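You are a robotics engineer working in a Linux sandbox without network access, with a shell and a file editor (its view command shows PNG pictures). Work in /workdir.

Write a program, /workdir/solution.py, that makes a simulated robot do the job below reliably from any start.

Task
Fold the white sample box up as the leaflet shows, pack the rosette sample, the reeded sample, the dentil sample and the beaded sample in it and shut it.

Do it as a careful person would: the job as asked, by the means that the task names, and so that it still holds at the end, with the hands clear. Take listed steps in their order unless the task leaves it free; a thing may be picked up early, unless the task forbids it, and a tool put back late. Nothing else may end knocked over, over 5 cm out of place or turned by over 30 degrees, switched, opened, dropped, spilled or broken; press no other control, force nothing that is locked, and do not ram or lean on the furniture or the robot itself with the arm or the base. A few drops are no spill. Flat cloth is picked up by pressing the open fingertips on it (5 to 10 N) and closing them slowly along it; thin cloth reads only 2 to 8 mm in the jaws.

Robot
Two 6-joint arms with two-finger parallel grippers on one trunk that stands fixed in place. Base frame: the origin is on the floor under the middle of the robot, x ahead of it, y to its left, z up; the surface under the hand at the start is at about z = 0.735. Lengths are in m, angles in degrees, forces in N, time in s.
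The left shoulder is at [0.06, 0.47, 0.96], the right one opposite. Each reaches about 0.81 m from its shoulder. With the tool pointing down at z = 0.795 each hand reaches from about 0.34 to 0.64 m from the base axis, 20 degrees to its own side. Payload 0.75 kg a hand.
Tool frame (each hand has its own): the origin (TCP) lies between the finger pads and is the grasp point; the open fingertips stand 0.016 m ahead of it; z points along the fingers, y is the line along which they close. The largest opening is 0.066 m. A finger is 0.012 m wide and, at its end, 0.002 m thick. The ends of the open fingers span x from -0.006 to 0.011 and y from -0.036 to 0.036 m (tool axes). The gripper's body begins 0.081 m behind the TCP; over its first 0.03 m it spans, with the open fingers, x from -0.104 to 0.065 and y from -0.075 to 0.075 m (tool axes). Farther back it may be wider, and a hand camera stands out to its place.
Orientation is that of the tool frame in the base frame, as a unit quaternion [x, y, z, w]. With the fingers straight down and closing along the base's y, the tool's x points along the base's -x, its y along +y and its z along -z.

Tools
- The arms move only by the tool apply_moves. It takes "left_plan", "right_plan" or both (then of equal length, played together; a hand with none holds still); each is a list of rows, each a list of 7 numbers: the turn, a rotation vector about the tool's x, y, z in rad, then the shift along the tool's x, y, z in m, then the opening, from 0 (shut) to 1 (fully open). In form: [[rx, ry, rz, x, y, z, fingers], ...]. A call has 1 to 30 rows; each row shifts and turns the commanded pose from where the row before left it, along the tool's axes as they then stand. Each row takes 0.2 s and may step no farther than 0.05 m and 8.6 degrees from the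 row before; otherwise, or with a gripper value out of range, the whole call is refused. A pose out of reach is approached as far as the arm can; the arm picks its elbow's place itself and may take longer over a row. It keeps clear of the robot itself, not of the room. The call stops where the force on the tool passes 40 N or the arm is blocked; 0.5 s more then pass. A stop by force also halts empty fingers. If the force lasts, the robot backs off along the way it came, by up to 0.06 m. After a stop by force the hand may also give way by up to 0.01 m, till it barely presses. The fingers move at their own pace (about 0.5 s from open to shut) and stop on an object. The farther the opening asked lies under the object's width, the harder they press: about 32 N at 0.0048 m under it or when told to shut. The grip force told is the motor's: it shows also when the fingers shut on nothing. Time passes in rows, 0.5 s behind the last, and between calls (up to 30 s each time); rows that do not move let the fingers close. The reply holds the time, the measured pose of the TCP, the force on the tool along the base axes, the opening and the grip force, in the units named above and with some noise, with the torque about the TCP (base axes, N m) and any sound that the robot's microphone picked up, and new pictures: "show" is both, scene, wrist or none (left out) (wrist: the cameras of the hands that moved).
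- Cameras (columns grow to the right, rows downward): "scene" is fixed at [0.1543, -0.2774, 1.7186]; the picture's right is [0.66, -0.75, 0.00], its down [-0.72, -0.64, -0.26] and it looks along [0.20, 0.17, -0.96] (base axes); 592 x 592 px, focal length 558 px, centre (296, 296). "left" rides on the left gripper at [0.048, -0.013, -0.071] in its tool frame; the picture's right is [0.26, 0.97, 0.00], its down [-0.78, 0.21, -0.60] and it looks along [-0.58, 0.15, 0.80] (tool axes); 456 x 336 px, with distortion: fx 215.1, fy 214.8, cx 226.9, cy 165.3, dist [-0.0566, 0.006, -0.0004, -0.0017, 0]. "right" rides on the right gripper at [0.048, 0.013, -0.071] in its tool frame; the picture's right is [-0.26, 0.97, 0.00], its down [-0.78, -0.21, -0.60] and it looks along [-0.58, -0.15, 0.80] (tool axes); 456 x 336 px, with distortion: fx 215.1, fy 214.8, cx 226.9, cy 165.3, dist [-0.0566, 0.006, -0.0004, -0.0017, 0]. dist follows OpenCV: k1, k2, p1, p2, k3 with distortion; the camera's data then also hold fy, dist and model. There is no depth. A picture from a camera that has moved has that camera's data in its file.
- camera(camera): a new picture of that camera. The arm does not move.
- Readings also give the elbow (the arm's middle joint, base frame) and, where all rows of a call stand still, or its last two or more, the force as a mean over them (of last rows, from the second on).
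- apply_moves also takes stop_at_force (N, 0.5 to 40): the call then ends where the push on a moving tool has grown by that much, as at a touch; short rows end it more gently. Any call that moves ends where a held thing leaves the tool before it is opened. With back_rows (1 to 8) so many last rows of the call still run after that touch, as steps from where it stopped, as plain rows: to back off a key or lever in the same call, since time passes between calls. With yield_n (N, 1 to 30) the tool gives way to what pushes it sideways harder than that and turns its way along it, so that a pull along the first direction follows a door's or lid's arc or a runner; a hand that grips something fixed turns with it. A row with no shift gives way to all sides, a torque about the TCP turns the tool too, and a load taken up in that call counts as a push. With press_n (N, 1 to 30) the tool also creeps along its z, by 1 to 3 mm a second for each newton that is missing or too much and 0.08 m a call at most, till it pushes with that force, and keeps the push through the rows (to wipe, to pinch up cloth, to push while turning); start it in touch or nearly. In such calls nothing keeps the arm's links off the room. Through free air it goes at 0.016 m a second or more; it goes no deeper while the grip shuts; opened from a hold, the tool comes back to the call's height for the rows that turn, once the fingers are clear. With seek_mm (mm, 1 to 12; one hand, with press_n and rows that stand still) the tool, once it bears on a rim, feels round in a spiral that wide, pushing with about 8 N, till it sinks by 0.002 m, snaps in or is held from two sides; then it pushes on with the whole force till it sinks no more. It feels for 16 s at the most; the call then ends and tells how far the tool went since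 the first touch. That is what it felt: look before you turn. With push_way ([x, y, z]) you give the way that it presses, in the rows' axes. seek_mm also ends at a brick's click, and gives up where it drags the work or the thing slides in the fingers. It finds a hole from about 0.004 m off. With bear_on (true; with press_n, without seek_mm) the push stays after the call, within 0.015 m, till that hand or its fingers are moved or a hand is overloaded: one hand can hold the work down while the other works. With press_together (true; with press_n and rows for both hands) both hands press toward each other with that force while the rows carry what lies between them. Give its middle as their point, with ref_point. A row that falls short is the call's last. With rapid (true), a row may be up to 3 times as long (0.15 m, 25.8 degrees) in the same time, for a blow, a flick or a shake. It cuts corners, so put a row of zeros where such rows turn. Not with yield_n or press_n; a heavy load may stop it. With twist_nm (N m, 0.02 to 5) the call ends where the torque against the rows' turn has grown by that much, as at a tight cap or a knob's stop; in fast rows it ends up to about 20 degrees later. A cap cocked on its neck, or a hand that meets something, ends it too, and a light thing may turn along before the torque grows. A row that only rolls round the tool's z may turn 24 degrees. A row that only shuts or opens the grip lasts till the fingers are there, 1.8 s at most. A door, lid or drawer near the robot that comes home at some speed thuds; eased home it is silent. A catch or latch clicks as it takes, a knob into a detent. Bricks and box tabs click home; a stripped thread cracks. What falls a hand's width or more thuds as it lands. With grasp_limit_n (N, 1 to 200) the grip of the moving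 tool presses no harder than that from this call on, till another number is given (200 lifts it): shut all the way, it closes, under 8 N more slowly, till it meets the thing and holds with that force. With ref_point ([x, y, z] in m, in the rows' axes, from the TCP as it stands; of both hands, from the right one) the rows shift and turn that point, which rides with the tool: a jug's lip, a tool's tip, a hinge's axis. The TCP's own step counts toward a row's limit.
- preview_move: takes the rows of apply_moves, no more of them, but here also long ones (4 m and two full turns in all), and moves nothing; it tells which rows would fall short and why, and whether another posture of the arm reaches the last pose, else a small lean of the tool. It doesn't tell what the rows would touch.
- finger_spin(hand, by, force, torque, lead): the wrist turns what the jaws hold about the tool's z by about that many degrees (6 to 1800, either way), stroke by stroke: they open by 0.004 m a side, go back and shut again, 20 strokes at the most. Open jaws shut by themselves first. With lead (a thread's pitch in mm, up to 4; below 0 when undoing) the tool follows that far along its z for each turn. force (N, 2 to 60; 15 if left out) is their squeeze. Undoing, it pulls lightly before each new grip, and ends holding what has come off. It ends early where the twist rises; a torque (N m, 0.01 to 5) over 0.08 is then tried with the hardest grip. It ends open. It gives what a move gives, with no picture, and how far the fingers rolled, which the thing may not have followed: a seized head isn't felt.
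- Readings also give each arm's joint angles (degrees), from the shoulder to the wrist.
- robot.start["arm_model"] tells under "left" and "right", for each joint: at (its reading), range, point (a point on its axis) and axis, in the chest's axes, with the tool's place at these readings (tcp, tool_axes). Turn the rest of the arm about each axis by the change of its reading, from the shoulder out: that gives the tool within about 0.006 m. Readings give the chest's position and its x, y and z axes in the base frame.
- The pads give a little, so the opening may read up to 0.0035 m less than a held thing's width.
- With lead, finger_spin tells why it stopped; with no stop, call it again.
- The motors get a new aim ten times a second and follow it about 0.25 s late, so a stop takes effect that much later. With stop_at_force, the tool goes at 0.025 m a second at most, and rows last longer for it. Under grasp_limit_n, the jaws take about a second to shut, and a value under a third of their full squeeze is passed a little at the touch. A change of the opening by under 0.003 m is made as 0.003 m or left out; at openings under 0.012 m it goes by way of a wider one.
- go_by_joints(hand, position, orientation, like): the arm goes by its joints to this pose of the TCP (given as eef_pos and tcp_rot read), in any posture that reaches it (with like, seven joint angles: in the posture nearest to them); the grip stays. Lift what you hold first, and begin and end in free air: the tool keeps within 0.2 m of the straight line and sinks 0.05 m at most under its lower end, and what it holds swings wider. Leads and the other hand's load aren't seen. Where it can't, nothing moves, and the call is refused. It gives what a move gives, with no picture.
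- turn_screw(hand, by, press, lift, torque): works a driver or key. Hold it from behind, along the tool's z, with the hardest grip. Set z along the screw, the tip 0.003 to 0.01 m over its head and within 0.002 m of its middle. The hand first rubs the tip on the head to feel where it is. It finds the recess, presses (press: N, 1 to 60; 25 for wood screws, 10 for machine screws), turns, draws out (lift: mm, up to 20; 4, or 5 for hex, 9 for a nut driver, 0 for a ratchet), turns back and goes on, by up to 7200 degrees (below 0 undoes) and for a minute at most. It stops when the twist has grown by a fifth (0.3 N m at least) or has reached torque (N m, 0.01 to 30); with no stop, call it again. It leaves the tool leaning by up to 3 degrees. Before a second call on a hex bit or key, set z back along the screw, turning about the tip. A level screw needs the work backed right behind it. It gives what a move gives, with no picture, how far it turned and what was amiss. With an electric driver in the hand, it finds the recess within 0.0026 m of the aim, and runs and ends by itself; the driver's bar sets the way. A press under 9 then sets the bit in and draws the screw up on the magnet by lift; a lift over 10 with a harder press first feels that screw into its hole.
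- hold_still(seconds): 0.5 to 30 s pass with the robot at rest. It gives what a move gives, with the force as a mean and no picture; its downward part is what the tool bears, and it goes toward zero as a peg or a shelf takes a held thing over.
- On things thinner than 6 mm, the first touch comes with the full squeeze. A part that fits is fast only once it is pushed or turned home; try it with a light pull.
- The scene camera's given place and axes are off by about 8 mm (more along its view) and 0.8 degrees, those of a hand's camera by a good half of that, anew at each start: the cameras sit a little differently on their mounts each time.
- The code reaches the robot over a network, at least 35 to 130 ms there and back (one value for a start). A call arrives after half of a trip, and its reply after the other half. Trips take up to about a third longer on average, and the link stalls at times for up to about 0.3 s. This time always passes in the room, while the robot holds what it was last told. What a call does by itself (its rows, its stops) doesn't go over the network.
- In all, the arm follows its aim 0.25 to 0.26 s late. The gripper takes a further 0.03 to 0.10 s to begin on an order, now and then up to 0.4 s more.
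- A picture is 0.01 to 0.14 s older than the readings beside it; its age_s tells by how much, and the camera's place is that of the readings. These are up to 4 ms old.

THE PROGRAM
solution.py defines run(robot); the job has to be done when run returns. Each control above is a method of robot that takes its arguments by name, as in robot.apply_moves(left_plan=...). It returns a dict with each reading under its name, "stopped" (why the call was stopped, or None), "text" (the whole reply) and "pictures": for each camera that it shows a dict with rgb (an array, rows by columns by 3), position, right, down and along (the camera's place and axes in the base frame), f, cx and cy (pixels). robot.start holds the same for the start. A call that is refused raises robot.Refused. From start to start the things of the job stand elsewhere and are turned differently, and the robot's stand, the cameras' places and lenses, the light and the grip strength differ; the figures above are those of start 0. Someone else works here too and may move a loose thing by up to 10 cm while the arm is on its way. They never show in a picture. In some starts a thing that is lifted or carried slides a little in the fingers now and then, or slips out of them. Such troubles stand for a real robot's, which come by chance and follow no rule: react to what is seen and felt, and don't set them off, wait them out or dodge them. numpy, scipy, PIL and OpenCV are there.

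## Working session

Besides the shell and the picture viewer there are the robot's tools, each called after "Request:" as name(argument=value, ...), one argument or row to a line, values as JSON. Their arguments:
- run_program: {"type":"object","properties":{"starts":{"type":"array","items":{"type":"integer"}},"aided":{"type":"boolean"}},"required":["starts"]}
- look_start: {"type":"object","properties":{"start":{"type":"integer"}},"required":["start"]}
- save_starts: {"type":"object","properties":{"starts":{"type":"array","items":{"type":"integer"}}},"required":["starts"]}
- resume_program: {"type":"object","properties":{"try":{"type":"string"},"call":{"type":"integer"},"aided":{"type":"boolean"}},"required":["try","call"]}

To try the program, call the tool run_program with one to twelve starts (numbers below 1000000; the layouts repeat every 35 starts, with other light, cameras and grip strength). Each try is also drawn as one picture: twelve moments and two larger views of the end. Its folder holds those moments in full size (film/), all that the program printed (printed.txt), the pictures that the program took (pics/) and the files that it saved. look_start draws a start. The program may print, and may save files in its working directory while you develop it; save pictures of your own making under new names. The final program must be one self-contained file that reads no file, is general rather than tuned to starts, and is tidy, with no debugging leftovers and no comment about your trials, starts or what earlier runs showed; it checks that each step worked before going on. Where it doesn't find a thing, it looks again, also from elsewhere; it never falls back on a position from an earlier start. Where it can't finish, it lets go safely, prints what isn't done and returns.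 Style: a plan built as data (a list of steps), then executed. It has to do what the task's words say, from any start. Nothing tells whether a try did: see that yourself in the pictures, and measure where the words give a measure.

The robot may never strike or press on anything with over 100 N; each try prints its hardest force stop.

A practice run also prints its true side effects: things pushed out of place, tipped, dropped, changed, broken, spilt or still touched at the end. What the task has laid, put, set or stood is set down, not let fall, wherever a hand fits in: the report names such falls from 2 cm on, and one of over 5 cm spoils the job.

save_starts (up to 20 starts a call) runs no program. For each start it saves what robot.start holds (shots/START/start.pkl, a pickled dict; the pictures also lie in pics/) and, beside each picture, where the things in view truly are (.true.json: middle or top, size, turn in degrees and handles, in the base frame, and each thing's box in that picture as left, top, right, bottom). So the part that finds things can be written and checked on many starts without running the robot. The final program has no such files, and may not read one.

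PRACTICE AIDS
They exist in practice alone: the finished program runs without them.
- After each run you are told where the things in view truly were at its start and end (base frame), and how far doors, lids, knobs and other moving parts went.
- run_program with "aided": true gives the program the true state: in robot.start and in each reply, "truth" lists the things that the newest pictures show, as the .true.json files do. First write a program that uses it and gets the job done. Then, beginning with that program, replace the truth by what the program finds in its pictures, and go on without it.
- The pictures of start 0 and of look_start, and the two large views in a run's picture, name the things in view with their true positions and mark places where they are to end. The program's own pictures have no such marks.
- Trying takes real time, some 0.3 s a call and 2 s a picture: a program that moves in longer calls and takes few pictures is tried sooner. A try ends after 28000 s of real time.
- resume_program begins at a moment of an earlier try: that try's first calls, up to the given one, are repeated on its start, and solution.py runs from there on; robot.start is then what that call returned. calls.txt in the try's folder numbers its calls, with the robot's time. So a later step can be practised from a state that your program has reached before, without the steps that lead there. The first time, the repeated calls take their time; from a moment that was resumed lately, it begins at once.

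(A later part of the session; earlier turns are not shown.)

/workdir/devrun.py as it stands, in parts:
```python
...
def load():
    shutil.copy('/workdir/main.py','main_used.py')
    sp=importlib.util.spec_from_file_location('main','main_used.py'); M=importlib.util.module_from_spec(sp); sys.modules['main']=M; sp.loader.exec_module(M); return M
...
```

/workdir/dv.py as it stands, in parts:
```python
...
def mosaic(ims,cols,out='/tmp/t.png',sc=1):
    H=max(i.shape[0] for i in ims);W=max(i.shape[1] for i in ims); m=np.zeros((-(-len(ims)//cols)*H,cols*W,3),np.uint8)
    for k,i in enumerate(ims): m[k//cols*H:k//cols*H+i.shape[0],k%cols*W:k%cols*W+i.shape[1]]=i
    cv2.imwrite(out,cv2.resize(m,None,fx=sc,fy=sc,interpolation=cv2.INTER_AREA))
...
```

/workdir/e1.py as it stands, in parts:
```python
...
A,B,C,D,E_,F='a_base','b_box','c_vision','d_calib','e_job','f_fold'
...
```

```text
truly, parts that move: white sample box back wall turns from 90 (shut) to 0 (open) degrees: -0 at the start, -1.2 to 90.5 on the way, 87.3 at the end; white sample box lid turns from 90 (shut) to 0 (open) degrees: 0 at the start, -1.6 to 93.1 on the way, 93 at the end; white sample box right back ear turns from 90 (shut) to 0 (open) degrees: 0 at the start, -35.4 to 149.4 on the way, 89.4 at the end; white sample box left back ear turns from 90 (shut) to 0 (open) degrees: 0 at the start, -27.9 to 146 on the way, 89.4 at the end; white sample box right lid wing turns from 90 (shut) to 0 (open) degrees: 0 at the start, -0.1 to 150.1 on the way, 88.6 at the end; white sample box right side turns from 90 (shut) to 0 (open) degrees: 0 at the start, 0 to 148.4 on the way, 89.4 at the end; white sample box left lid wing turns from 90 (shut) to 0 (open) degrees: 0 at the start, 0 to 148.8 on the way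, 88 at the end; white sample box left side turns from 90 (shut) to 0 (open) degrees: 0 at the start, 0 to 146.7 on the way, 89.3 at the end
The box is folded, packed and shut.

start 209: the program ran to its end; ended at 1575 s after 764 calls; force stops 0; side effects: none; picture: runs/066_start209/film.png
truly, at the start (base frame, m): white sample box middle [0.356, 0.064, 0.736], turned -63.0 degrees; rosette sample middle [0.442, -0.222, 0.748], turned -91.0 degrees; white sample box inside top [0.358, 0.065, 0.738], turned -63.0 degrees; reeded sample middle [0.44, -0.312, 0.748], turned -87.0 degrees; dentil sample middle [0.526, -0.224, 0.748], turned -96.0 degrees; beaded sample middle [0.524, -0.314, 0.748], turned -88.0 degrees; sample tray middle [0.483, -0.268, 0.741], turned -91.0 degrees; white sample box front wall middle [0.271, 0.021, 0.736], turned to -0.0 degrees (shut 90.0, open 0.0); white sample box back wall middle [0.441, 0.107, 0.736], turned to -0.0 degrees (shut 90.0, open 0.0); white sample box left side middle [0.304, 0.167, 0.736], turned to 0.0 degrees (shut 90.0, open 0.0); white sample box right side middle [0.408, -0.039, 0.736], turned to 0.0 degrees (shut 90.0, open 0.0); white sample box wall top middle [0.247, 0.009, 0.736], turned to -0.0 degrees (shut 90.0, open 0.0); white sample box inner wall middle [0.224, -0.003, 0.736], turned to -0.0 degrees (shut 90.0, open 0.0); white sample box left front ear middle [0.217, 0.123, 0.736], turned to -0.0 degrees (shut 90.0, open 0.0); white sample box right front ear middle [0.321, -0.082, 0.736], turned to -0.0 degrees (shut 90.0, open 0.0); white sample box left back ear middle [0.389, 0.209, 0.736], turned to 0.0 degrees (shut 90.0, open 0.0)
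truly, at the end (base frame, m): white sample box middle [0.36, -0.04, 0.736], turned 1.0 degrees; rosette sample middle [0.315, -0.005, 0.747], turned -47.0 degrees; white sample box inside top [0.36, -0.039, 0.738], turned 1.0 degrees; reeded sample middle [0.407, -0.01, 0.747], turned -89.0 degrees; dentil sample middle [0.314, -0.065, 0.747], turned -89.0 degrees; beaded sample middle [0.366, -0.065, 0.747], turned -89.0 degrees; sample tray middle [0.483, -0.275, 0.741], turned -92.0 degrees; white sample box wall top middle [0.36, -0.109, 0.784], turned to 84.9 degrees (shut 90.0, open 0.0); white sample box front wall middle [0.36, -0.112, 0.76], turned to 89.4 degrees (shut 90.0, open 0.0); white sample box inner wall middle [0.36, -0.105, 0.761], turned to 94.2 degrees (shut 90.0, open 0.0); white sample box lid flap middle [0.36, -0.1, 0.764], turned to 86.9 degrees (shut 90.0, open 0.0); white sample box left front ear middle [0.298, -0.109, 0.76], turned to 89.6 degrees (shut 90.0, open 0.0); white sample box lid middle [0.36, -0.033, 0.784], turned to 92.7 degrees (shut 90.0, open 0.0); white sample box back wall middle [0.359, 0.032, 0.76], turned to 87.3 degrees (shut 90.0, open 0.0); white sample box left lid wing middle [0.272, -0.037, 0.766], turned to 88.0 degrees (shut 90.0, open 0.0); white sample box left side middle [0.268, -0.041, 0.76], turned to 89.2 degrees (shut 90.0, open 0.0)
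truly, parts that move: white sample box front wall turns from 90 (shut) to 0 (open) degrees: -0 at the start, -0.8 to 90.7 on the way, 89.4 at the end; white sample box back wall turns from 90 (shut) to 0 (open) degrees: -0 at the start, -0.8 to 90.6 on the way, 87.3 at the end; white sample box left side turns from 90 (shut) to 0 (open) degrees: 0 at the start, 0 to 148.8 on the way, 89.2 at the end; white sample box right side turns from 90 (shut) to 0 (open) degrees: 0 at the start, 0 to 143.8 on the way, 89.2 at the end; white sample box wall top turns from 90 (shut) to 0 (open) degrees: -0 at the start, -0.7 to 87.4 on the way, 84.9 at the end; white sample box inner wall turns from 90 (shut) to 0 (open) degrees: -0 at the start, -0 to 126 on the way, 94.2 at the end; white sample box left front ear turns from 90 (shut) to 0 (open) degrees: -0 at the start, -37.4 to 146.1 on the way, 89.6 at the end; white sample box right front ear turns from 90 (shut) to 0 (open) degrees: -0 at the start, -21.3 to 145.4 on the way, 89.6 at the end
The box is folded, packed and shut.

start 210: the program ran to its end; ended at 1662 s after 811 calls; force stops 1, the hardest at 44 N; side effects: none; picture: runs/066_start210/film.png
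truly, at the start (base frame, m): white sample box middle [0.292, 0.02, 0.736], turned -59.0 degrees; rosette sample middle [0.374, -0.35, 0.748], turned 7.0 degrees; white sample box inside top [0.293, 0.021, 0.738], turned -59.0 degrees; reeded sample middle [0.464, -0.339, 0.748], turned 11.0 degrees; dentil sample middle [0.364, -0.267, 0.748], turned 2.0 degrees; beaded sample middle [0.454, -0.256, 0.748], turned 10.0 degrees; white sample box front wall middle [0.21, -0.029, 0.736], turned to -0.0 degrees (shut 90.0, open 0.0); white sample box right side middle [0.352, -0.078, 0.736], turned to 0.0 degrees (shut 90.0, open 0.0); white sample box right front ear middle [0.269, -0.129, 0.736], turned to -0.0 degrees (shut 90.0, open 0.0); white sample box wall top middle [0.187, -0.043, 0.736], turned to -0.0 degrees (shut 90.0, open 0.0); white sample box inner wall middle [0.165, -0.057, 0.736], turned to 0.0 degrees (shut 90.0, open 0.0); white sample box back wall middle [0.373, 0.07, 0.736], turned to -0.0 degrees (shut 90.0, open 0.0); white sample box right back ear middle [0.432, -0.028, 0.736], turned to 0.0 degrees (shut 90.0, open 0.0); white sample box left side middle [0.232, 0.119, 0.736], turned to 0.0 degrees (shut 90.0, open 0.0); white sample box left front ear middle [0.149, 0.068, 0.736], turned to -0.0 degrees (shut 90.0, open 0.0); white sample box left back ear middle [0.313, 0.168, 0.736], turned to 0.0 degrees (shut 90.0, open 0.0)
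truly, at the end (base frame, m): white sample box middle [0.347, -0.064, 0.736], turned -1.0 degrees; rosette sample middle [0.301, -0.03, 0.747], turned 50.0 degrees; white sample box inside top [0.347, -0.062, 0.738], turned -1.0 degrees; reeded sample middle [0.396, -0.033, 0.747], turned 89.0 degrees; dentil sample middle [0.3, -0.088, 0.747], turned 90.0 degrees; beaded sample middle [0.353, -0.089, 0.747], turned 89.0 degrees; sample tray middle [0.414, -0.304, 0.741], turned 6.0 degrees; white sample box wall top middle [0.347, -0.132, 0.784], turned to 89.8 degrees (shut 90.0, open 0.0); white sample box front wall middle [0.347, -0.136, 0.76], turned to 89.4 degrees (shut 90.0, open 0.0); white sample box inner wall middle [0.347, -0.128, 0.76], turned to 89.4 degrees (shut 90.0, open 0.0); white sample box lid flap middle [0.347, -0.124, 0.764], turned to 86.8 degrees (shut 90.0, open 0.0); white sample box left front ear middle [0.284, -0.132, 0.76], turned to 89.6 degrees (shut 90.0, open 0.0); white sample box lid middle [0.347, -0.057, 0.783], turned to 92.7 degrees (shut 90.0, open 0.0); white sample box left lid wing middle [0.26, -0.059, 0.766], turned to 89.3 degrees (shut 90.0, open 0.0); white sample box left side middle [0.255, -0.063, 0.76], turned to 89.3 degrees (shut 90.0, open 0.0); white sample box right lid wing middle [0.435, -0.06, 0.766], turned to 88.2 degrees (shut 90.0, open 0.0)
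truly, parts that move: white sample box front wall turns from 90 (shut) to 0 (open) degrees: -0 at the start, -1.1 to 90.9 on the way, 89.4 at the end; white sample box right side turns from 90 (shut) to 0 (open) degrees: 0 at the start, 0 to 145.9 on the way, 89.3 at the end; white sample box right front ear turns from 90 (shut) to 0 (open) degrees: -0 at the start, -27 to 144.7 on the way, 89.6 at the end; white sample box wall top turns from 90 (shut) to 0 (open) degrees: -0 at the start, -0.3 to 90.3 on the way, 89.8 at the end; white sample box inner wall turns from 90 (shut) to 0 (open) degrees: 0 at the start, 0 to 109 on the way, 89.4 at the end; white sample box back wall turns from 90 (shut) to 0 (open) degrees: -0 at the start, -0.8 to 90.5 on the way, 87.3 at the end; white sample box right back ear turns from 90 (shut) to 0 (open) degrees: 0 at the start, -27 to 146.9 on the way, 89.4 at the end; white sample box left side turns from 90 (shut) to 0 (open) degrees: 0 at the start, 0 to 146.5 on the way, 89.3 at the end
roll the front wall over: stopped in row 5 (right hand): the force on the tool passed its limit at 44 N (the readings are from after the stop); the commanded pose is now the measured one
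The box is folded, packed and shut.

start 211: the program ran to its end; ended at 1686 s after 799 calls; force stops 0; side effects: none; picture: runs/066_start211/film.png
truly, at the start (base frame, m): white sample box middle [0.336, 0.112, 0.736], turned -79.0 degrees; rosette sample middle [0.376, -0.198, 0.748], turned -57.0 degrees; white sample box inside top [0.337, 0.112, 0.738], turned -79.0 degrees; reeded sample middle [0.425, -0.273, 0.748], turned -53.0 degrees; dentil sample middle [0.446, -0.152, 0.748], turned -62.0 degrees; beaded sample middle [0.496, -0.227, 0.748], turned -54.0 degrees; white sample box right side middle [0.358, -0.001, 0.736], turned to 0.0 degrees (shut 90.0, open 0.0); white sample box back wall middle [0.429, 0.13, 0.736], turned to -0.0 degrees (shut 90.0, open 0.0); white sample box front wall middle [0.242, 0.094, 0.736], turned to -0.0 degrees (shut 90.0, open 0.0); white sample box right back ear middle [0.451, 0.017, 0.736], turned to 0.0 degrees (shut 90.0, open 0.0); white sample box right front ear middle [0.262, -0.02, 0.736], turned to -0.0 degrees (shut 90.0, open 0.0); white sample box wall top middle [0.216, 0.089, 0.736], turned to -0.0 degrees (shut 90.0, open 0.0); white sample box left side middle [0.313, 0.225, 0.736], turned to 0.0 degrees (shut 90.0, open 0.0); white sample box inner wall middle [0.19, 0.084, 0.736], turned to -0.0 degrees (shut 90.0, open 0.0); white sample box left back ear middle [0.406, 0.243, 0.736], turned to 0.0 degrees (shut 90.0, open 0.0); white sample box left front ear middle [0.218, 0.206, 0.736], turned to -0.0 degrees (shut 90.0, open 0.0)
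truly, at the end (base frame, m): white sample box middle [0.345, 0.017, 0.736], turned -1.0 degrees; rosette sample middle [0.302, 0.055, 0.747], turned -12.0 degrees; white sample box inside top [0.346, 0.019, 0.738], turned -1.0 degrees; reeded sample middle [0.395, 0.046, 0.747], turned -92.0 degrees; dentil sample middle [0.301, -0.003, 0.747], turned -90.0 degrees; beaded sample middle [0.351, -0.006, 0.747], turned -92.0 degrees; sample tray middle [0.438, -0.218, 0.741], turned -57.0 degrees; white sample box back wall middle [0.347, 0.09, 0.76], turned to 87.3 degrees (shut 90.0, open 0.0); white sample box left back ear middle [0.282, 0.087, 0.76], turned to 89.4 degrees (shut 90.0, open 0.0); white sample box right back ear middle [0.412, 0.084, 0.76], turned to 89.4 degrees (shut 90.0, open 0.0); white sample box wall top middle [0.344, -0.052, 0.784], turned to 84.1 degrees (shut 90.0, open 0.0); white sample box front wall middle [0.344, -0.055, 0.76], turned to 89.4 degrees (shut 90.0, open 0.0); white sample box lid middle [0.346, 0.024, 0.784], turned to 92.6 degrees (shut 90.0, open 0.0); white sample box inner wall middle [0.344, -0.048, 0.761], turned to 95.0 degrees (shut 90.0, open 0.0); white sample box left front ear middle [0.281, -0.05, 0.76], turned to 89.6 degrees (shut 90.0, open 0.0); white sample box lid flap middle [0.344, -0.043, 0.765], turned to 87.0 degrees (shut 90.0, open 0.0)
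truly, parts that move: white sample box right side turns from 90 (shut) to 0 (open) degrees: 0 at the start, 0 to 147.8 on the way, 89.2 at the end; white sample box back wall turns from 90 (shut) to 0 (open) degrees: -0 at the start, -2 to 90.6 on the way, 87.3 at the end; white sample box front wall turns from 90 (shut) to 0 (open) degrees: -0 at the start, -2.3 to 90.7 on the way, 89.4 at the end; white sample box right back ear turns from 90 (shut) to 0 (open) degrees: 0 at the start, -31.9 to 149.1 on the way, 89.4 at the end; white sample box right front ear turns from 90 (shut) to 0 (open) degrees: -0 at the start, -31.9 to 145.2 on the way, 89.6 at the end; white sample box wall top turns from 90 (shut) to 0 (open) degrees: -0 at the start, -0.5 to 86.6 on the way, 84.1 at the end; white sample box left side turns from 90 (shut) to 0 (open) degrees: 0 at the start, 0 to 146.7 on the way, 89.2 at the end; white sample box inner wall turns from 90 (shut) to 0 (open) degrees: -0 at the start, -0 to 129.1 on the way, 95 at the end
roll the front wall over: stopped in row 2 (right hand): the held thing left the tool; the commanded pose is now the measured one
The box is folded, packed and shut.

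start 212: the program ran to its end; ended at 1625 s after 779 calls; force stops 0; side effects: none; picture: runs/066_start212/film.png
truly, at the start (base frame, m): white sample box middle [0.396, 0.16, 0.736], turned -19.0 degrees; rosette sample middle [0.36, -0.268, 0.748], turned 69.0 degrees; white sample box inside top [0.397, 0.161, 0.738], turned -19.0 degrees; reeded sample middle [0.392, -0.183, 0.748], turned 73.0 degrees; dentil sample middle [0.282, -0.238, 0.748], turned 64.0 degrees; beaded sample middle [0.314, -0.154, 0.748], turned 72.0 degrees; white sample box front wall middle [0.366, 0.069, 0.736], turned to -0.0 degrees (shut 90.0, open 0.0); white sample box wall top middle [0.357, 0.044, 0.736], turned to -0.0 degrees (shut 90.0, open 0.0); white sample box inner wall middle [0.349, 0.019, 0.736], turned to 0.0 degrees (shut 90.0, open 0.0); white sample box left front ear middle [0.256, 0.104, 0.736], turned to -0.0 degrees (shut 90.0, open 0.0); white sample box right front ear middle [0.474, 0.03, 0.736], turned to -0.0 degrees (shut 90.0, open 0.0); white sample box left side middle [0.287, 0.197, 0.736], turned to 0.0 degrees (shut 90.0, open 0.0); sample tray middle [0.337, -0.211, 0.741], turned 69.0 degrees; white sample box right side middle [0.506, 0.123, 0.736], turned to 0.0 degrees (shut 90.0, open 0.0); white sample box back wall middle [0.427, 0.25, 0.736], turned to -0.0 degrees (shut 90.0, open 0.0); white sample box left back ear middle [0.318, 0.286, 0.736], turned to 0.0 degrees (shut 90.0, open 0.0)
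truly, at the end (base frame, m): white sample box middle [0.348, 0.019, 0.736], turned 0.0 degrees; rosette sample middle [0.304, 0.055, 0.747], turned 114.0 degrees; white sample box inside top [0.348, 0.021, 0.738], turned 0.0 degrees; reeded sample middle [0.396, 0.05, 0.747], turned 90.0 degrees; dentil sample middle [0.303, -0.004, 0.747], turned 90.0 degrees; beaded sample middle [0.354, -0.003, 0.747], turned 90.0 degrees; sample tray middle [0.343, -0.216, 0.741], turned 69.0 degrees; white sample box back wall middle [0.349, 0.092, 0.76], turned to 87.3 degrees (shut 90.0, open 0.0); white sample box left back ear middle [0.284, 0.088, 0.76], turned to 89.4 degrees (shut 90.0, open 0.0); white sample box right back ear middle [0.414, 0.087, 0.76], turned to 89.4 degrees (shut 90.0, open 0.0); white sample box wall top middle [0.348, -0.049, 0.784], turned to 85.0 degrees (shut 90.0, open 0.0); white sample box front wall middle [0.348, -0.053, 0.76], turned to 89.4 degrees (shut 90.0, open 0.0); white sample box inner wall middle [0.348, -0.045, 0.761], turned to 94.2 degrees (shut 90.0, open 0.0); white sample box left front ear middle [0.285, -0.049, 0.76], turned to 89.6 degrees (shut 90.0, open 0.0); white sample box lid flap middle [0.348, -0.041, 0.765], turned to 86.9 degrees (shut 90.0, open 0.0); white sample box lid middle [0.349, 0.026, 0.784], turned to 92.6 degrees (shut 90.0, open 0.0)
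truly, parts that move: white sample box front wall turns from 90 (shut) to 0 (open) degrees: -0 at the start, -1.1 to 90.6 on the way, 89.4 at the end; white sample box wall top turns from 90 (shut) to 0 (open) degrees: -0 at the start, -0.5 to 87.9 on the way, 85 at the end; white sample box inner wall turns from 90 (shut) to 0 (open) degrees: 0 at the start, 0 to 135.5 on the way, 94.2 at the end; white sample box left front ear turns from 90 (shut) to 0 (open) degrees: -0 at the start, -26.5 to 147 on the way, 89.6 at the end; white sample box right front ear turns from 90 (shut) to 0 (open) degrees: -0 at the start, -39.9 to 147.5 on the way, 89.6 at the end; white sample box left side turns from 90 (shut) to 0 (open) degrees: 0 at the start, 0 to 145.8 on the way, 89.2 at the end; white sample box right side turns from 90 (shut) to 0 (open) degrees: 0 at the start, 0 to 149.4 on the way, 89.9 at the end; white sample box back wall turns from 90 (shut) to 0 (open) degrees: -0 at the start, -1.2 to 90.6 on the way, 87.3 at the end
The box is folded, packed and shut.

start 213: the program ran to its end; ended at 1674 s after 810 calls; force stops 0; side effects: none; picture: runs/066_start213/film.png
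truly, at the start (base frame, m): white sample box middle [0.451, 0.098, 0.736], turned -20.0 degrees; rosette sample middle [0.545, -0.28, 0.748], turned 115.0 degrees; white sample box inside top [0.451, 0.099, 0.738], turned -20.0 degrees; reeded sample middle [0.507, -0.199, 0.748], turned 119.0 degrees; dentil sample middle [0.469, -0.316, 0.748], turned 110.0 degrees; beaded sample middle [0.431, -0.234, 0.748], turned 118.0 degrees; white sample box left front ear middle [0.309, 0.047, 0.736], turned to -0.0 degrees (shut 90.0, open 0.0); white sample box wall top middle [0.408, -0.017, 0.736], turned to -0.0 degrees (shut 90.0, open 0.0); white sample box front wall middle [0.417, 0.009, 0.736], turned to -0.0 degrees (shut 90.0, open 0.0); white sample box inner wall middle [0.399, -0.041, 0.736], turned to 0.0 degrees (shut 90.0, open 0.0); white sample box left side middle [0.343, 0.138, 0.736], turned to 0.0 degrees (shut 90.0, open 0.0); white sample box right front ear middle [0.524, -0.034, 0.736], turned to -0.0 degrees (shut 90.0, open 0.0); sample tray middle [0.488, -0.257, 0.741], turned 115.0 degrees; white sample box right side middle [0.559, 0.058, 0.736], turned to 0.0 degrees (shut 90.0, open 0.0); white sample box left back ear middle [0.376, 0.227, 0.736], turned to 0.0 degrees (shut 90.0, open 0.0); white sample box back wall middle [0.484, 0.187, 0.736], turned to -0.0 degrees (shut 90.0, open 0.0)
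truly, at the end (base frame, m): white sample box middle [0.346, -0.028, 0.736], turned -1.0 degrees; rosette sample middle [0.3, 0.009, 0.747], turned 159.0 degrees; white sample box inside top [0.346, -0.026, 0.738], turned -1.0 degrees; reeded sample middle [0.394, 0.005, 0.747], turned 90.0 degrees; dentil sample middle [0.299, -0.051, 0.747], turned 90.0 degrees; beaded sample middle [0.35, -0.052, 0.747], turned 90.0 degrees; white sample box wall top middle [0.345, -0.096, 0.784], turned to 85.9 degrees (shut 90.0, open 0.0); sample tray middle [0.491, -0.261, 0.741], turned 115.0 degrees; white sample box front wall middle [0.345, -0.099, 0.76], turned to 89.4 degrees (shut 90.0, open 0.0); white sample box inner wall middle [0.345, -0.092, 0.761], turned to 93.3 degrees (shut 90.0, open 0.0); white sample box lid flap middle [0.345, -0.088, 0.764], turned to 86.6 degrees (shut 90.0, open 0.0); white sample box left front ear middle [0.282, -0.095, 0.76], turned to 89.6 degrees (shut 90.0, open 0.0); white sample box back wall middle [0.346, 0.045, 0.76], turned to 87.3 degrees (shut 90.0, open 0.0); white sample box left back ear middle [0.281, 0.042, 0.76], turned to 89.4 degrees (shut 90.0, open 0.0); white sample box lid middle [0.346, -0.02, 0.783], turned to 92.8 degrees (shut 90.0, open 0.0); white sample box right back ear middle [0.411, 0.04, 0.76], turned to 89.4 degrees (shut 90.0, open 0.0)
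truly, parts that move: white sample box left front ear turns from 90 (shut) to 0 (open) degrees: -0 at the start, -32.9 to 147.1 on the way, 89.6 at the end; white sample box wall top turns from 90 (shut) to 0 (open) degrees: -0 at the start, -0.4 to 88.3 on the way, 85.9 at the end; white sample box front wall turns from 90 (shut) to 0 (open) degrees: -0 at the start, -0.9 to 90.6 on the way, 89.4 at the end; white sample box inner wall turns from 90 (shut) to 0 (open) degrees: 0 at the start, 0 to 125.4 on the way, 93.3 at the end; white sample box left side turns from 90 (shut) to 0 (open) degrees: 0 at the start, 0 to 147.8 on the way, 89.2 at the end; white sample box right front ear turns from 90 (shut) to 0 (open) degrees: -0 at the start, -26.5 to 144.5 on the way, 89.6 at the end; white sample box right side turns from 90 (shut) to 0 (open) degrees: 0 at the start, 0 to 145.8 on the way, 89.2 at the end; white sample box left back ear turns from 90 (shut) to 0 (open) degrees: 0 at the start, -32.9 to 147.3 on the way, 89.4 at the end
The box is folded, packed and shut.

start 214: the program ran to its end; ended at 1639 s after 820 calls; force stops 0; side effects: none; picture: runs/066_start214/film.png
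truly, at the start (base frame, m): white sample box middle [0.317, 0.262, 0.736], turned -116.0 degrees; rosette sample middle [0.31, -0.029, 0.748], turned -121.0 degrees; white sample box inside top [0.318, 0.261, 0.738], turned -116.0 degrees; reeded sample middle [0.264, -0.107, 0.748], turned -117.0 degrees; dentil sample middle [0.382, -0.072, 0.748], turned -126.0 degrees; beaded sample middle [0.337, -0.149, 0.748], turned -118.0 degrees; white sample box back wall middle [0.402, 0.22, 0.736], turned to -0.0 degrees (shut 90.0, open 0.0); white sample box left back ear middle [0.452, 0.324, 0.736], turned to 0.0 degrees (shut 90.0, open 0.0); white sample box lid middle [0.483, 0.181, 0.736], turned to 0.0 degrees (shut 90.0, open 0.0); white sample box left lid wing middle [0.532, 0.274, 0.736], turned to 0.0 degrees (shut 90.0, open 0.0); sample tray middle [0.323, -0.089, 0.741], turned -121.0 degrees; white sample box left side middle [0.367, 0.365, 0.736], turned to 0.0 degrees (shut 90.0, open 0.0); white sample box right back ear middle [0.352, 0.117, 0.736], turned to 0.0 degrees (shut 90.0, open 0.0); white sample box right lid wing middle [0.44, 0.085, 0.736], turned to 0.0 degrees (shut 90.0, open 0.0); white sample box lid flap middle [0.56, 0.144, 0.736], turned to 0.0 degrees (shut 90.0, open 0.0); white sample box right side middle [0.266, 0.158, 0.736], turned to 0.0 degrees (shut 90.0, open 0.0)
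truly, at the end (base frame, m): white sample box back wall middle [0.347, 0.214, 0.76], turned to 87.3 degrees (shut 90.0, open 0.0); white sample box lid middle [0.346, 0.148, 0.783], turned to 93.1 degrees (shut 90.0, open 0.0); white sample box left side middle [0.254, 0.143, 0.76], turned to 89.3 degrees (shut 90.0, open 0.0); white sample box right side middle [0.438, 0.139, 0.76], turned to 89.3 degrees (shut 90.0, open 0.0); white sample box wall top middle [0.345, 0.073, 0.784], turned to 90.2 degrees (shut 90.0, open 0.0); white sample box inner wall middle [0.345, 0.076, 0.76], turned to 89.0 degrees (shut 90.0, open 0.0); sample tray middle [0.33, -0.092, 0.741], turned -121.0 degrees; white sample box front wall middle [0.345, 0.069, 0.76], turned to 89.4 degrees (shut 90.0, open 0.0)
truly, parts that move: white sample box back wall turns from 90 (shut) to 0 (open) degrees: -0 at the start, -0.7 to 90.6 on the way, 87.3 at the end; white sample box left back ear turns from 90 (shut) to 0 (open) degrees: 0 at the start, -21.5 to 147.7 on the way, 89.4 at the end; white sample box lid turns from 90 (shut) to 0 (open) degrees: 0 at the start, -3 to 93.1 on the way, 93.1 at the end; white sample box left lid wing turns from 90 (shut) to 0 (open) degrees: 0 at the start, 0 to 149.3 on the way, 88.2 at the end; white sample box left side turns from 90 (shut) to 0 (open) degrees: 0 at the start, 0 to 143.8 on the way, 89.3 at the end; white sample box right back ear turns from 90 (shut) to 0 (open) degrees: 0 at the start, -21.5 to 148 on the way, 89.4 at the end; white sample box right lid wing turns from 90 (shut) to 0 (open) degrees: 0 at the start, 0 to 148.2 on the way, 87.9 at the end; white sample box lid flap turns from 90 (shut) to 0 (open) degrees: 0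 at the start, -23.2 to 98 on the way, 86.5 at the end
The box is folded, packed and shut.
```

```bash
cd /workdir; cmp solution.py /tmp/final_v5.py && cmp solution.py runs/066_start214/solution.py && echo "solution is the tested file"; python - <<'E'
import cv2,glob,json,numpy as np
from dv import mosaic
A=[];B=[]
for r in sorted(glob.glob('runs/066_start*')):
    fs=sorted(glob.glob(r+'/pics/*_right.png'),key=lambda f:int(f.split('/')[-1].split('_')[0]))
    ls=sorted(glob.glob(r+'/pics/*_left.png'),key=lambda f:int(f.split('/')[-1].split('_')[0]))
    P=[(f,json.load(open(f[:-3]+'json'))) for f in fs]
    def aim(p): o,a=np.array(p['position']),np.array(p['along']); return o+a*(0.735-o[2])/a[2]
    close=[i for i,(f,p) in enumerate(P) if aim(p)[1]<-0.3 and p['position'][2]<0.735+0.25]
    i=close[-1]+1
    im=cv2.imread(P[i][0]); im=np.clip(im*(150/np.percentile(im,80)),0,255).astype(np.uint8)[:260,70:390]; cv2.putText(im,r[-3:],(5,22),0,.7,(0,255,255),2); A.append(im)
    im=cv2.imread(sorted(glob.glob(r+'/film/*.png'))[-1])[:,120:520]; im=cv2.resize(np.clip(im*1.3,0,255).astype(np.uint8),(320,320)); cv2.putText(im,r[-3:],(5,22),0,.7,(0,255,255),2); B.append(im)
mosaic(A,4,'/tmp/packed.png'); mosaic(B,4,'/tmp/ends.png')
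E
grep -n -i -E "open\(|pickle|truth|debug|todo|start [0-9]|trial|earlier run|import (os|sys)" solution.py; grep -n "print(" solution.py; grep -n "#" solution.py | cut -c1-150
```

```text
solution is the tested file
1795:        print(f"{step.name}: {trouble}")
1810:        print("Not done:", "; ".join(step.name for step in PLAN[number:]))
1812:        print("The box is folded, packed and shut.")
35:# ---------------------------------------------------------------------------------- geometry
92:# ------------------------------------------------------------------------------------ motion
94:JOINTS = [0, 1, 3, 4, 5, 6]                                 # the readings that are real joints
95:SLACK = np.radians([0.13, 0.7, 0.3, 0.15, 0.3, 0.23])       # lag of each joint from friction
96:SLACK_GAIN = np.radians(0.065)                              # and more of it for each N m of load
97:DROOP = np.radians([0, 0.19, 0.15, 0.65, 0.5, 0])           # for each N m of the arm's own weight
98:STIFFNESS = np.array([100.0, 140, 200, 40, 80, 20])         # N m per radian
112:        self.limits[2, 0] = np.radians(18)          # the robot can't steer an arm that is nearly stretched
170:    rows: int = 0               # rows to get there in; 0 takes as many as the distance asks for
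171:    squeeze: bool = False       # order the jaws shut, though they stand at the opening
189:Command = namedtuple("Command", "place axes order")         # a pose of the TCP as it is read, and the jaws' order
215:        self.arm = self.true = Arm(rig.reply, side)         # as it is read, and as it is
216:        self.mount = np.zeros(6)                            # shift and turn of the camera from its told place
499:# -------------------------------------------------------------------------------- the things
504:# A tint is the log of green over red and of blue over red, against the table's. A slot is a place (u, v).
514:FOLD, INNER = -0.1187, -0.1252      # the two hinges along the top of the front wall
638:# ------------------------------------------------------------------------------------ vision
650:    axes: np.ndarray            # columns: right, down, along
653:    size: tuple                 # rows, columns
920:    # How large a hand's unknowns may be: joint zeros, shift and tilt of the foot, the same of the camera.
971:# ------------------------------------------------------------------------------ looking, moving
973:# Where the box stands for each part of the work: x, y, yaw.
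978:ASIDE = (0.42, -0.43)               # where the tray waits meanwhile
980:CAMERA, GAZE = np.array([0.048, 0.0, -0.071]), np.array([-0.37, 0.0, 0.929])     # in the tool's axes
1003:        self.eyes = [None, self.left, self.right]       # whose camera to search with next; None is the fixed one
1005:        self.loose = {}             # the hinges being worked on, and between which angles each may stand
1006:        self.locked = set()         # the hinges that can no longer move
1008:        self.lost = {}              # the pose in which each sample has left the jaws
1009:        self.patterns = {}          # what each sample's top looks like
1246:# -------------------------------------------------------------------------------------- the job
1250:OVER_LID = (0.07, 0.06)             # the point (v, z) to look at while the lid stands open
1251:SPAN = 0.036                        # the opening of the jaws that tuck the flap in
1597:        spare = 0.01 if name in self.patterns else 0.02         # for a second grip, which may lack room
1755:# A step names the hinges that it leaves in doubt, and how many steps to go back if it fails.
```

View /tmp/packed.png

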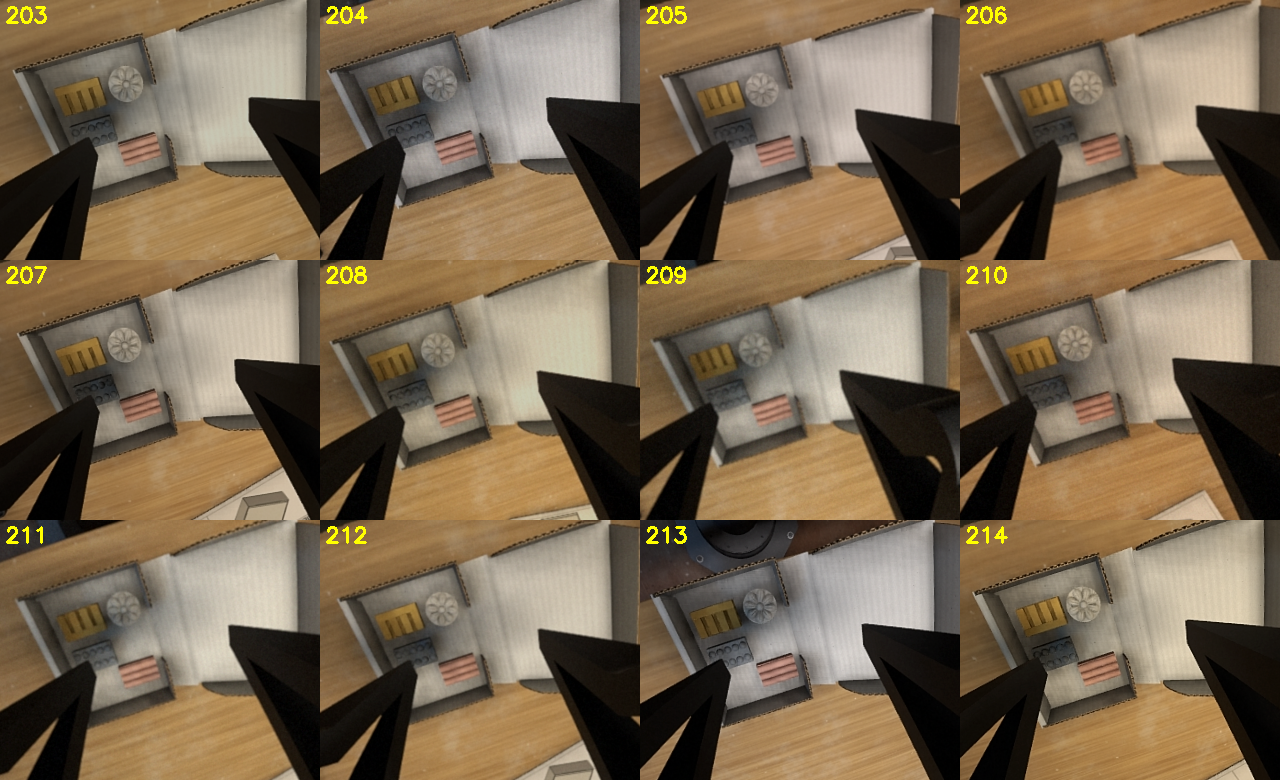

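View /tmp/ends.png

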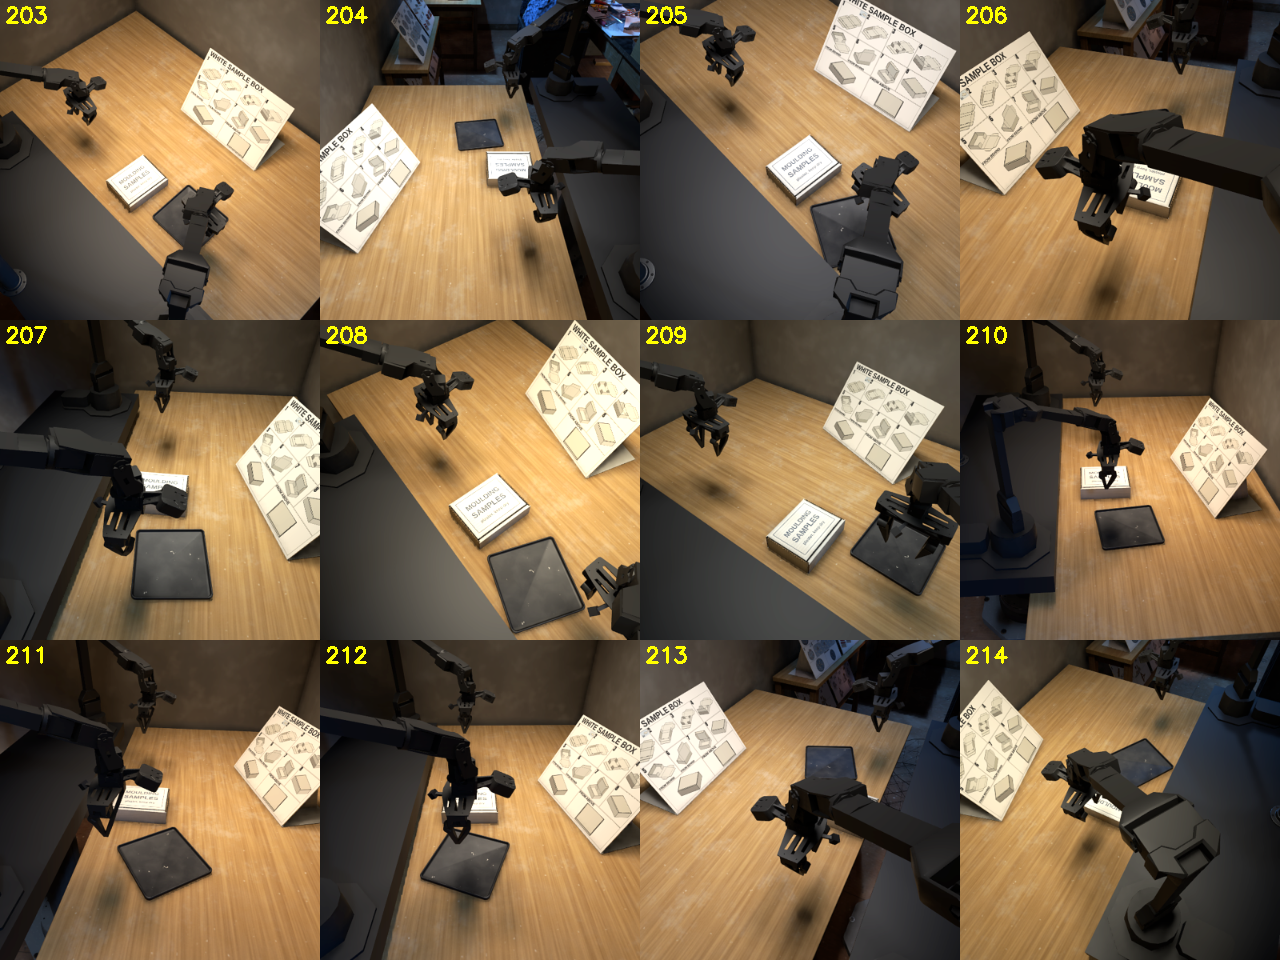

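```bash
cd /workdir && cmp solution.py /tmp/final_v5.py && echo identical && python3 -m py_compile solution.py && echo compiles && wc -l solution.py && grep -nE "open\(|pickle|np\.load|truth|imread|imwrite" solution.py || true
```

```text
identical
compiles
1812 solution.py
```

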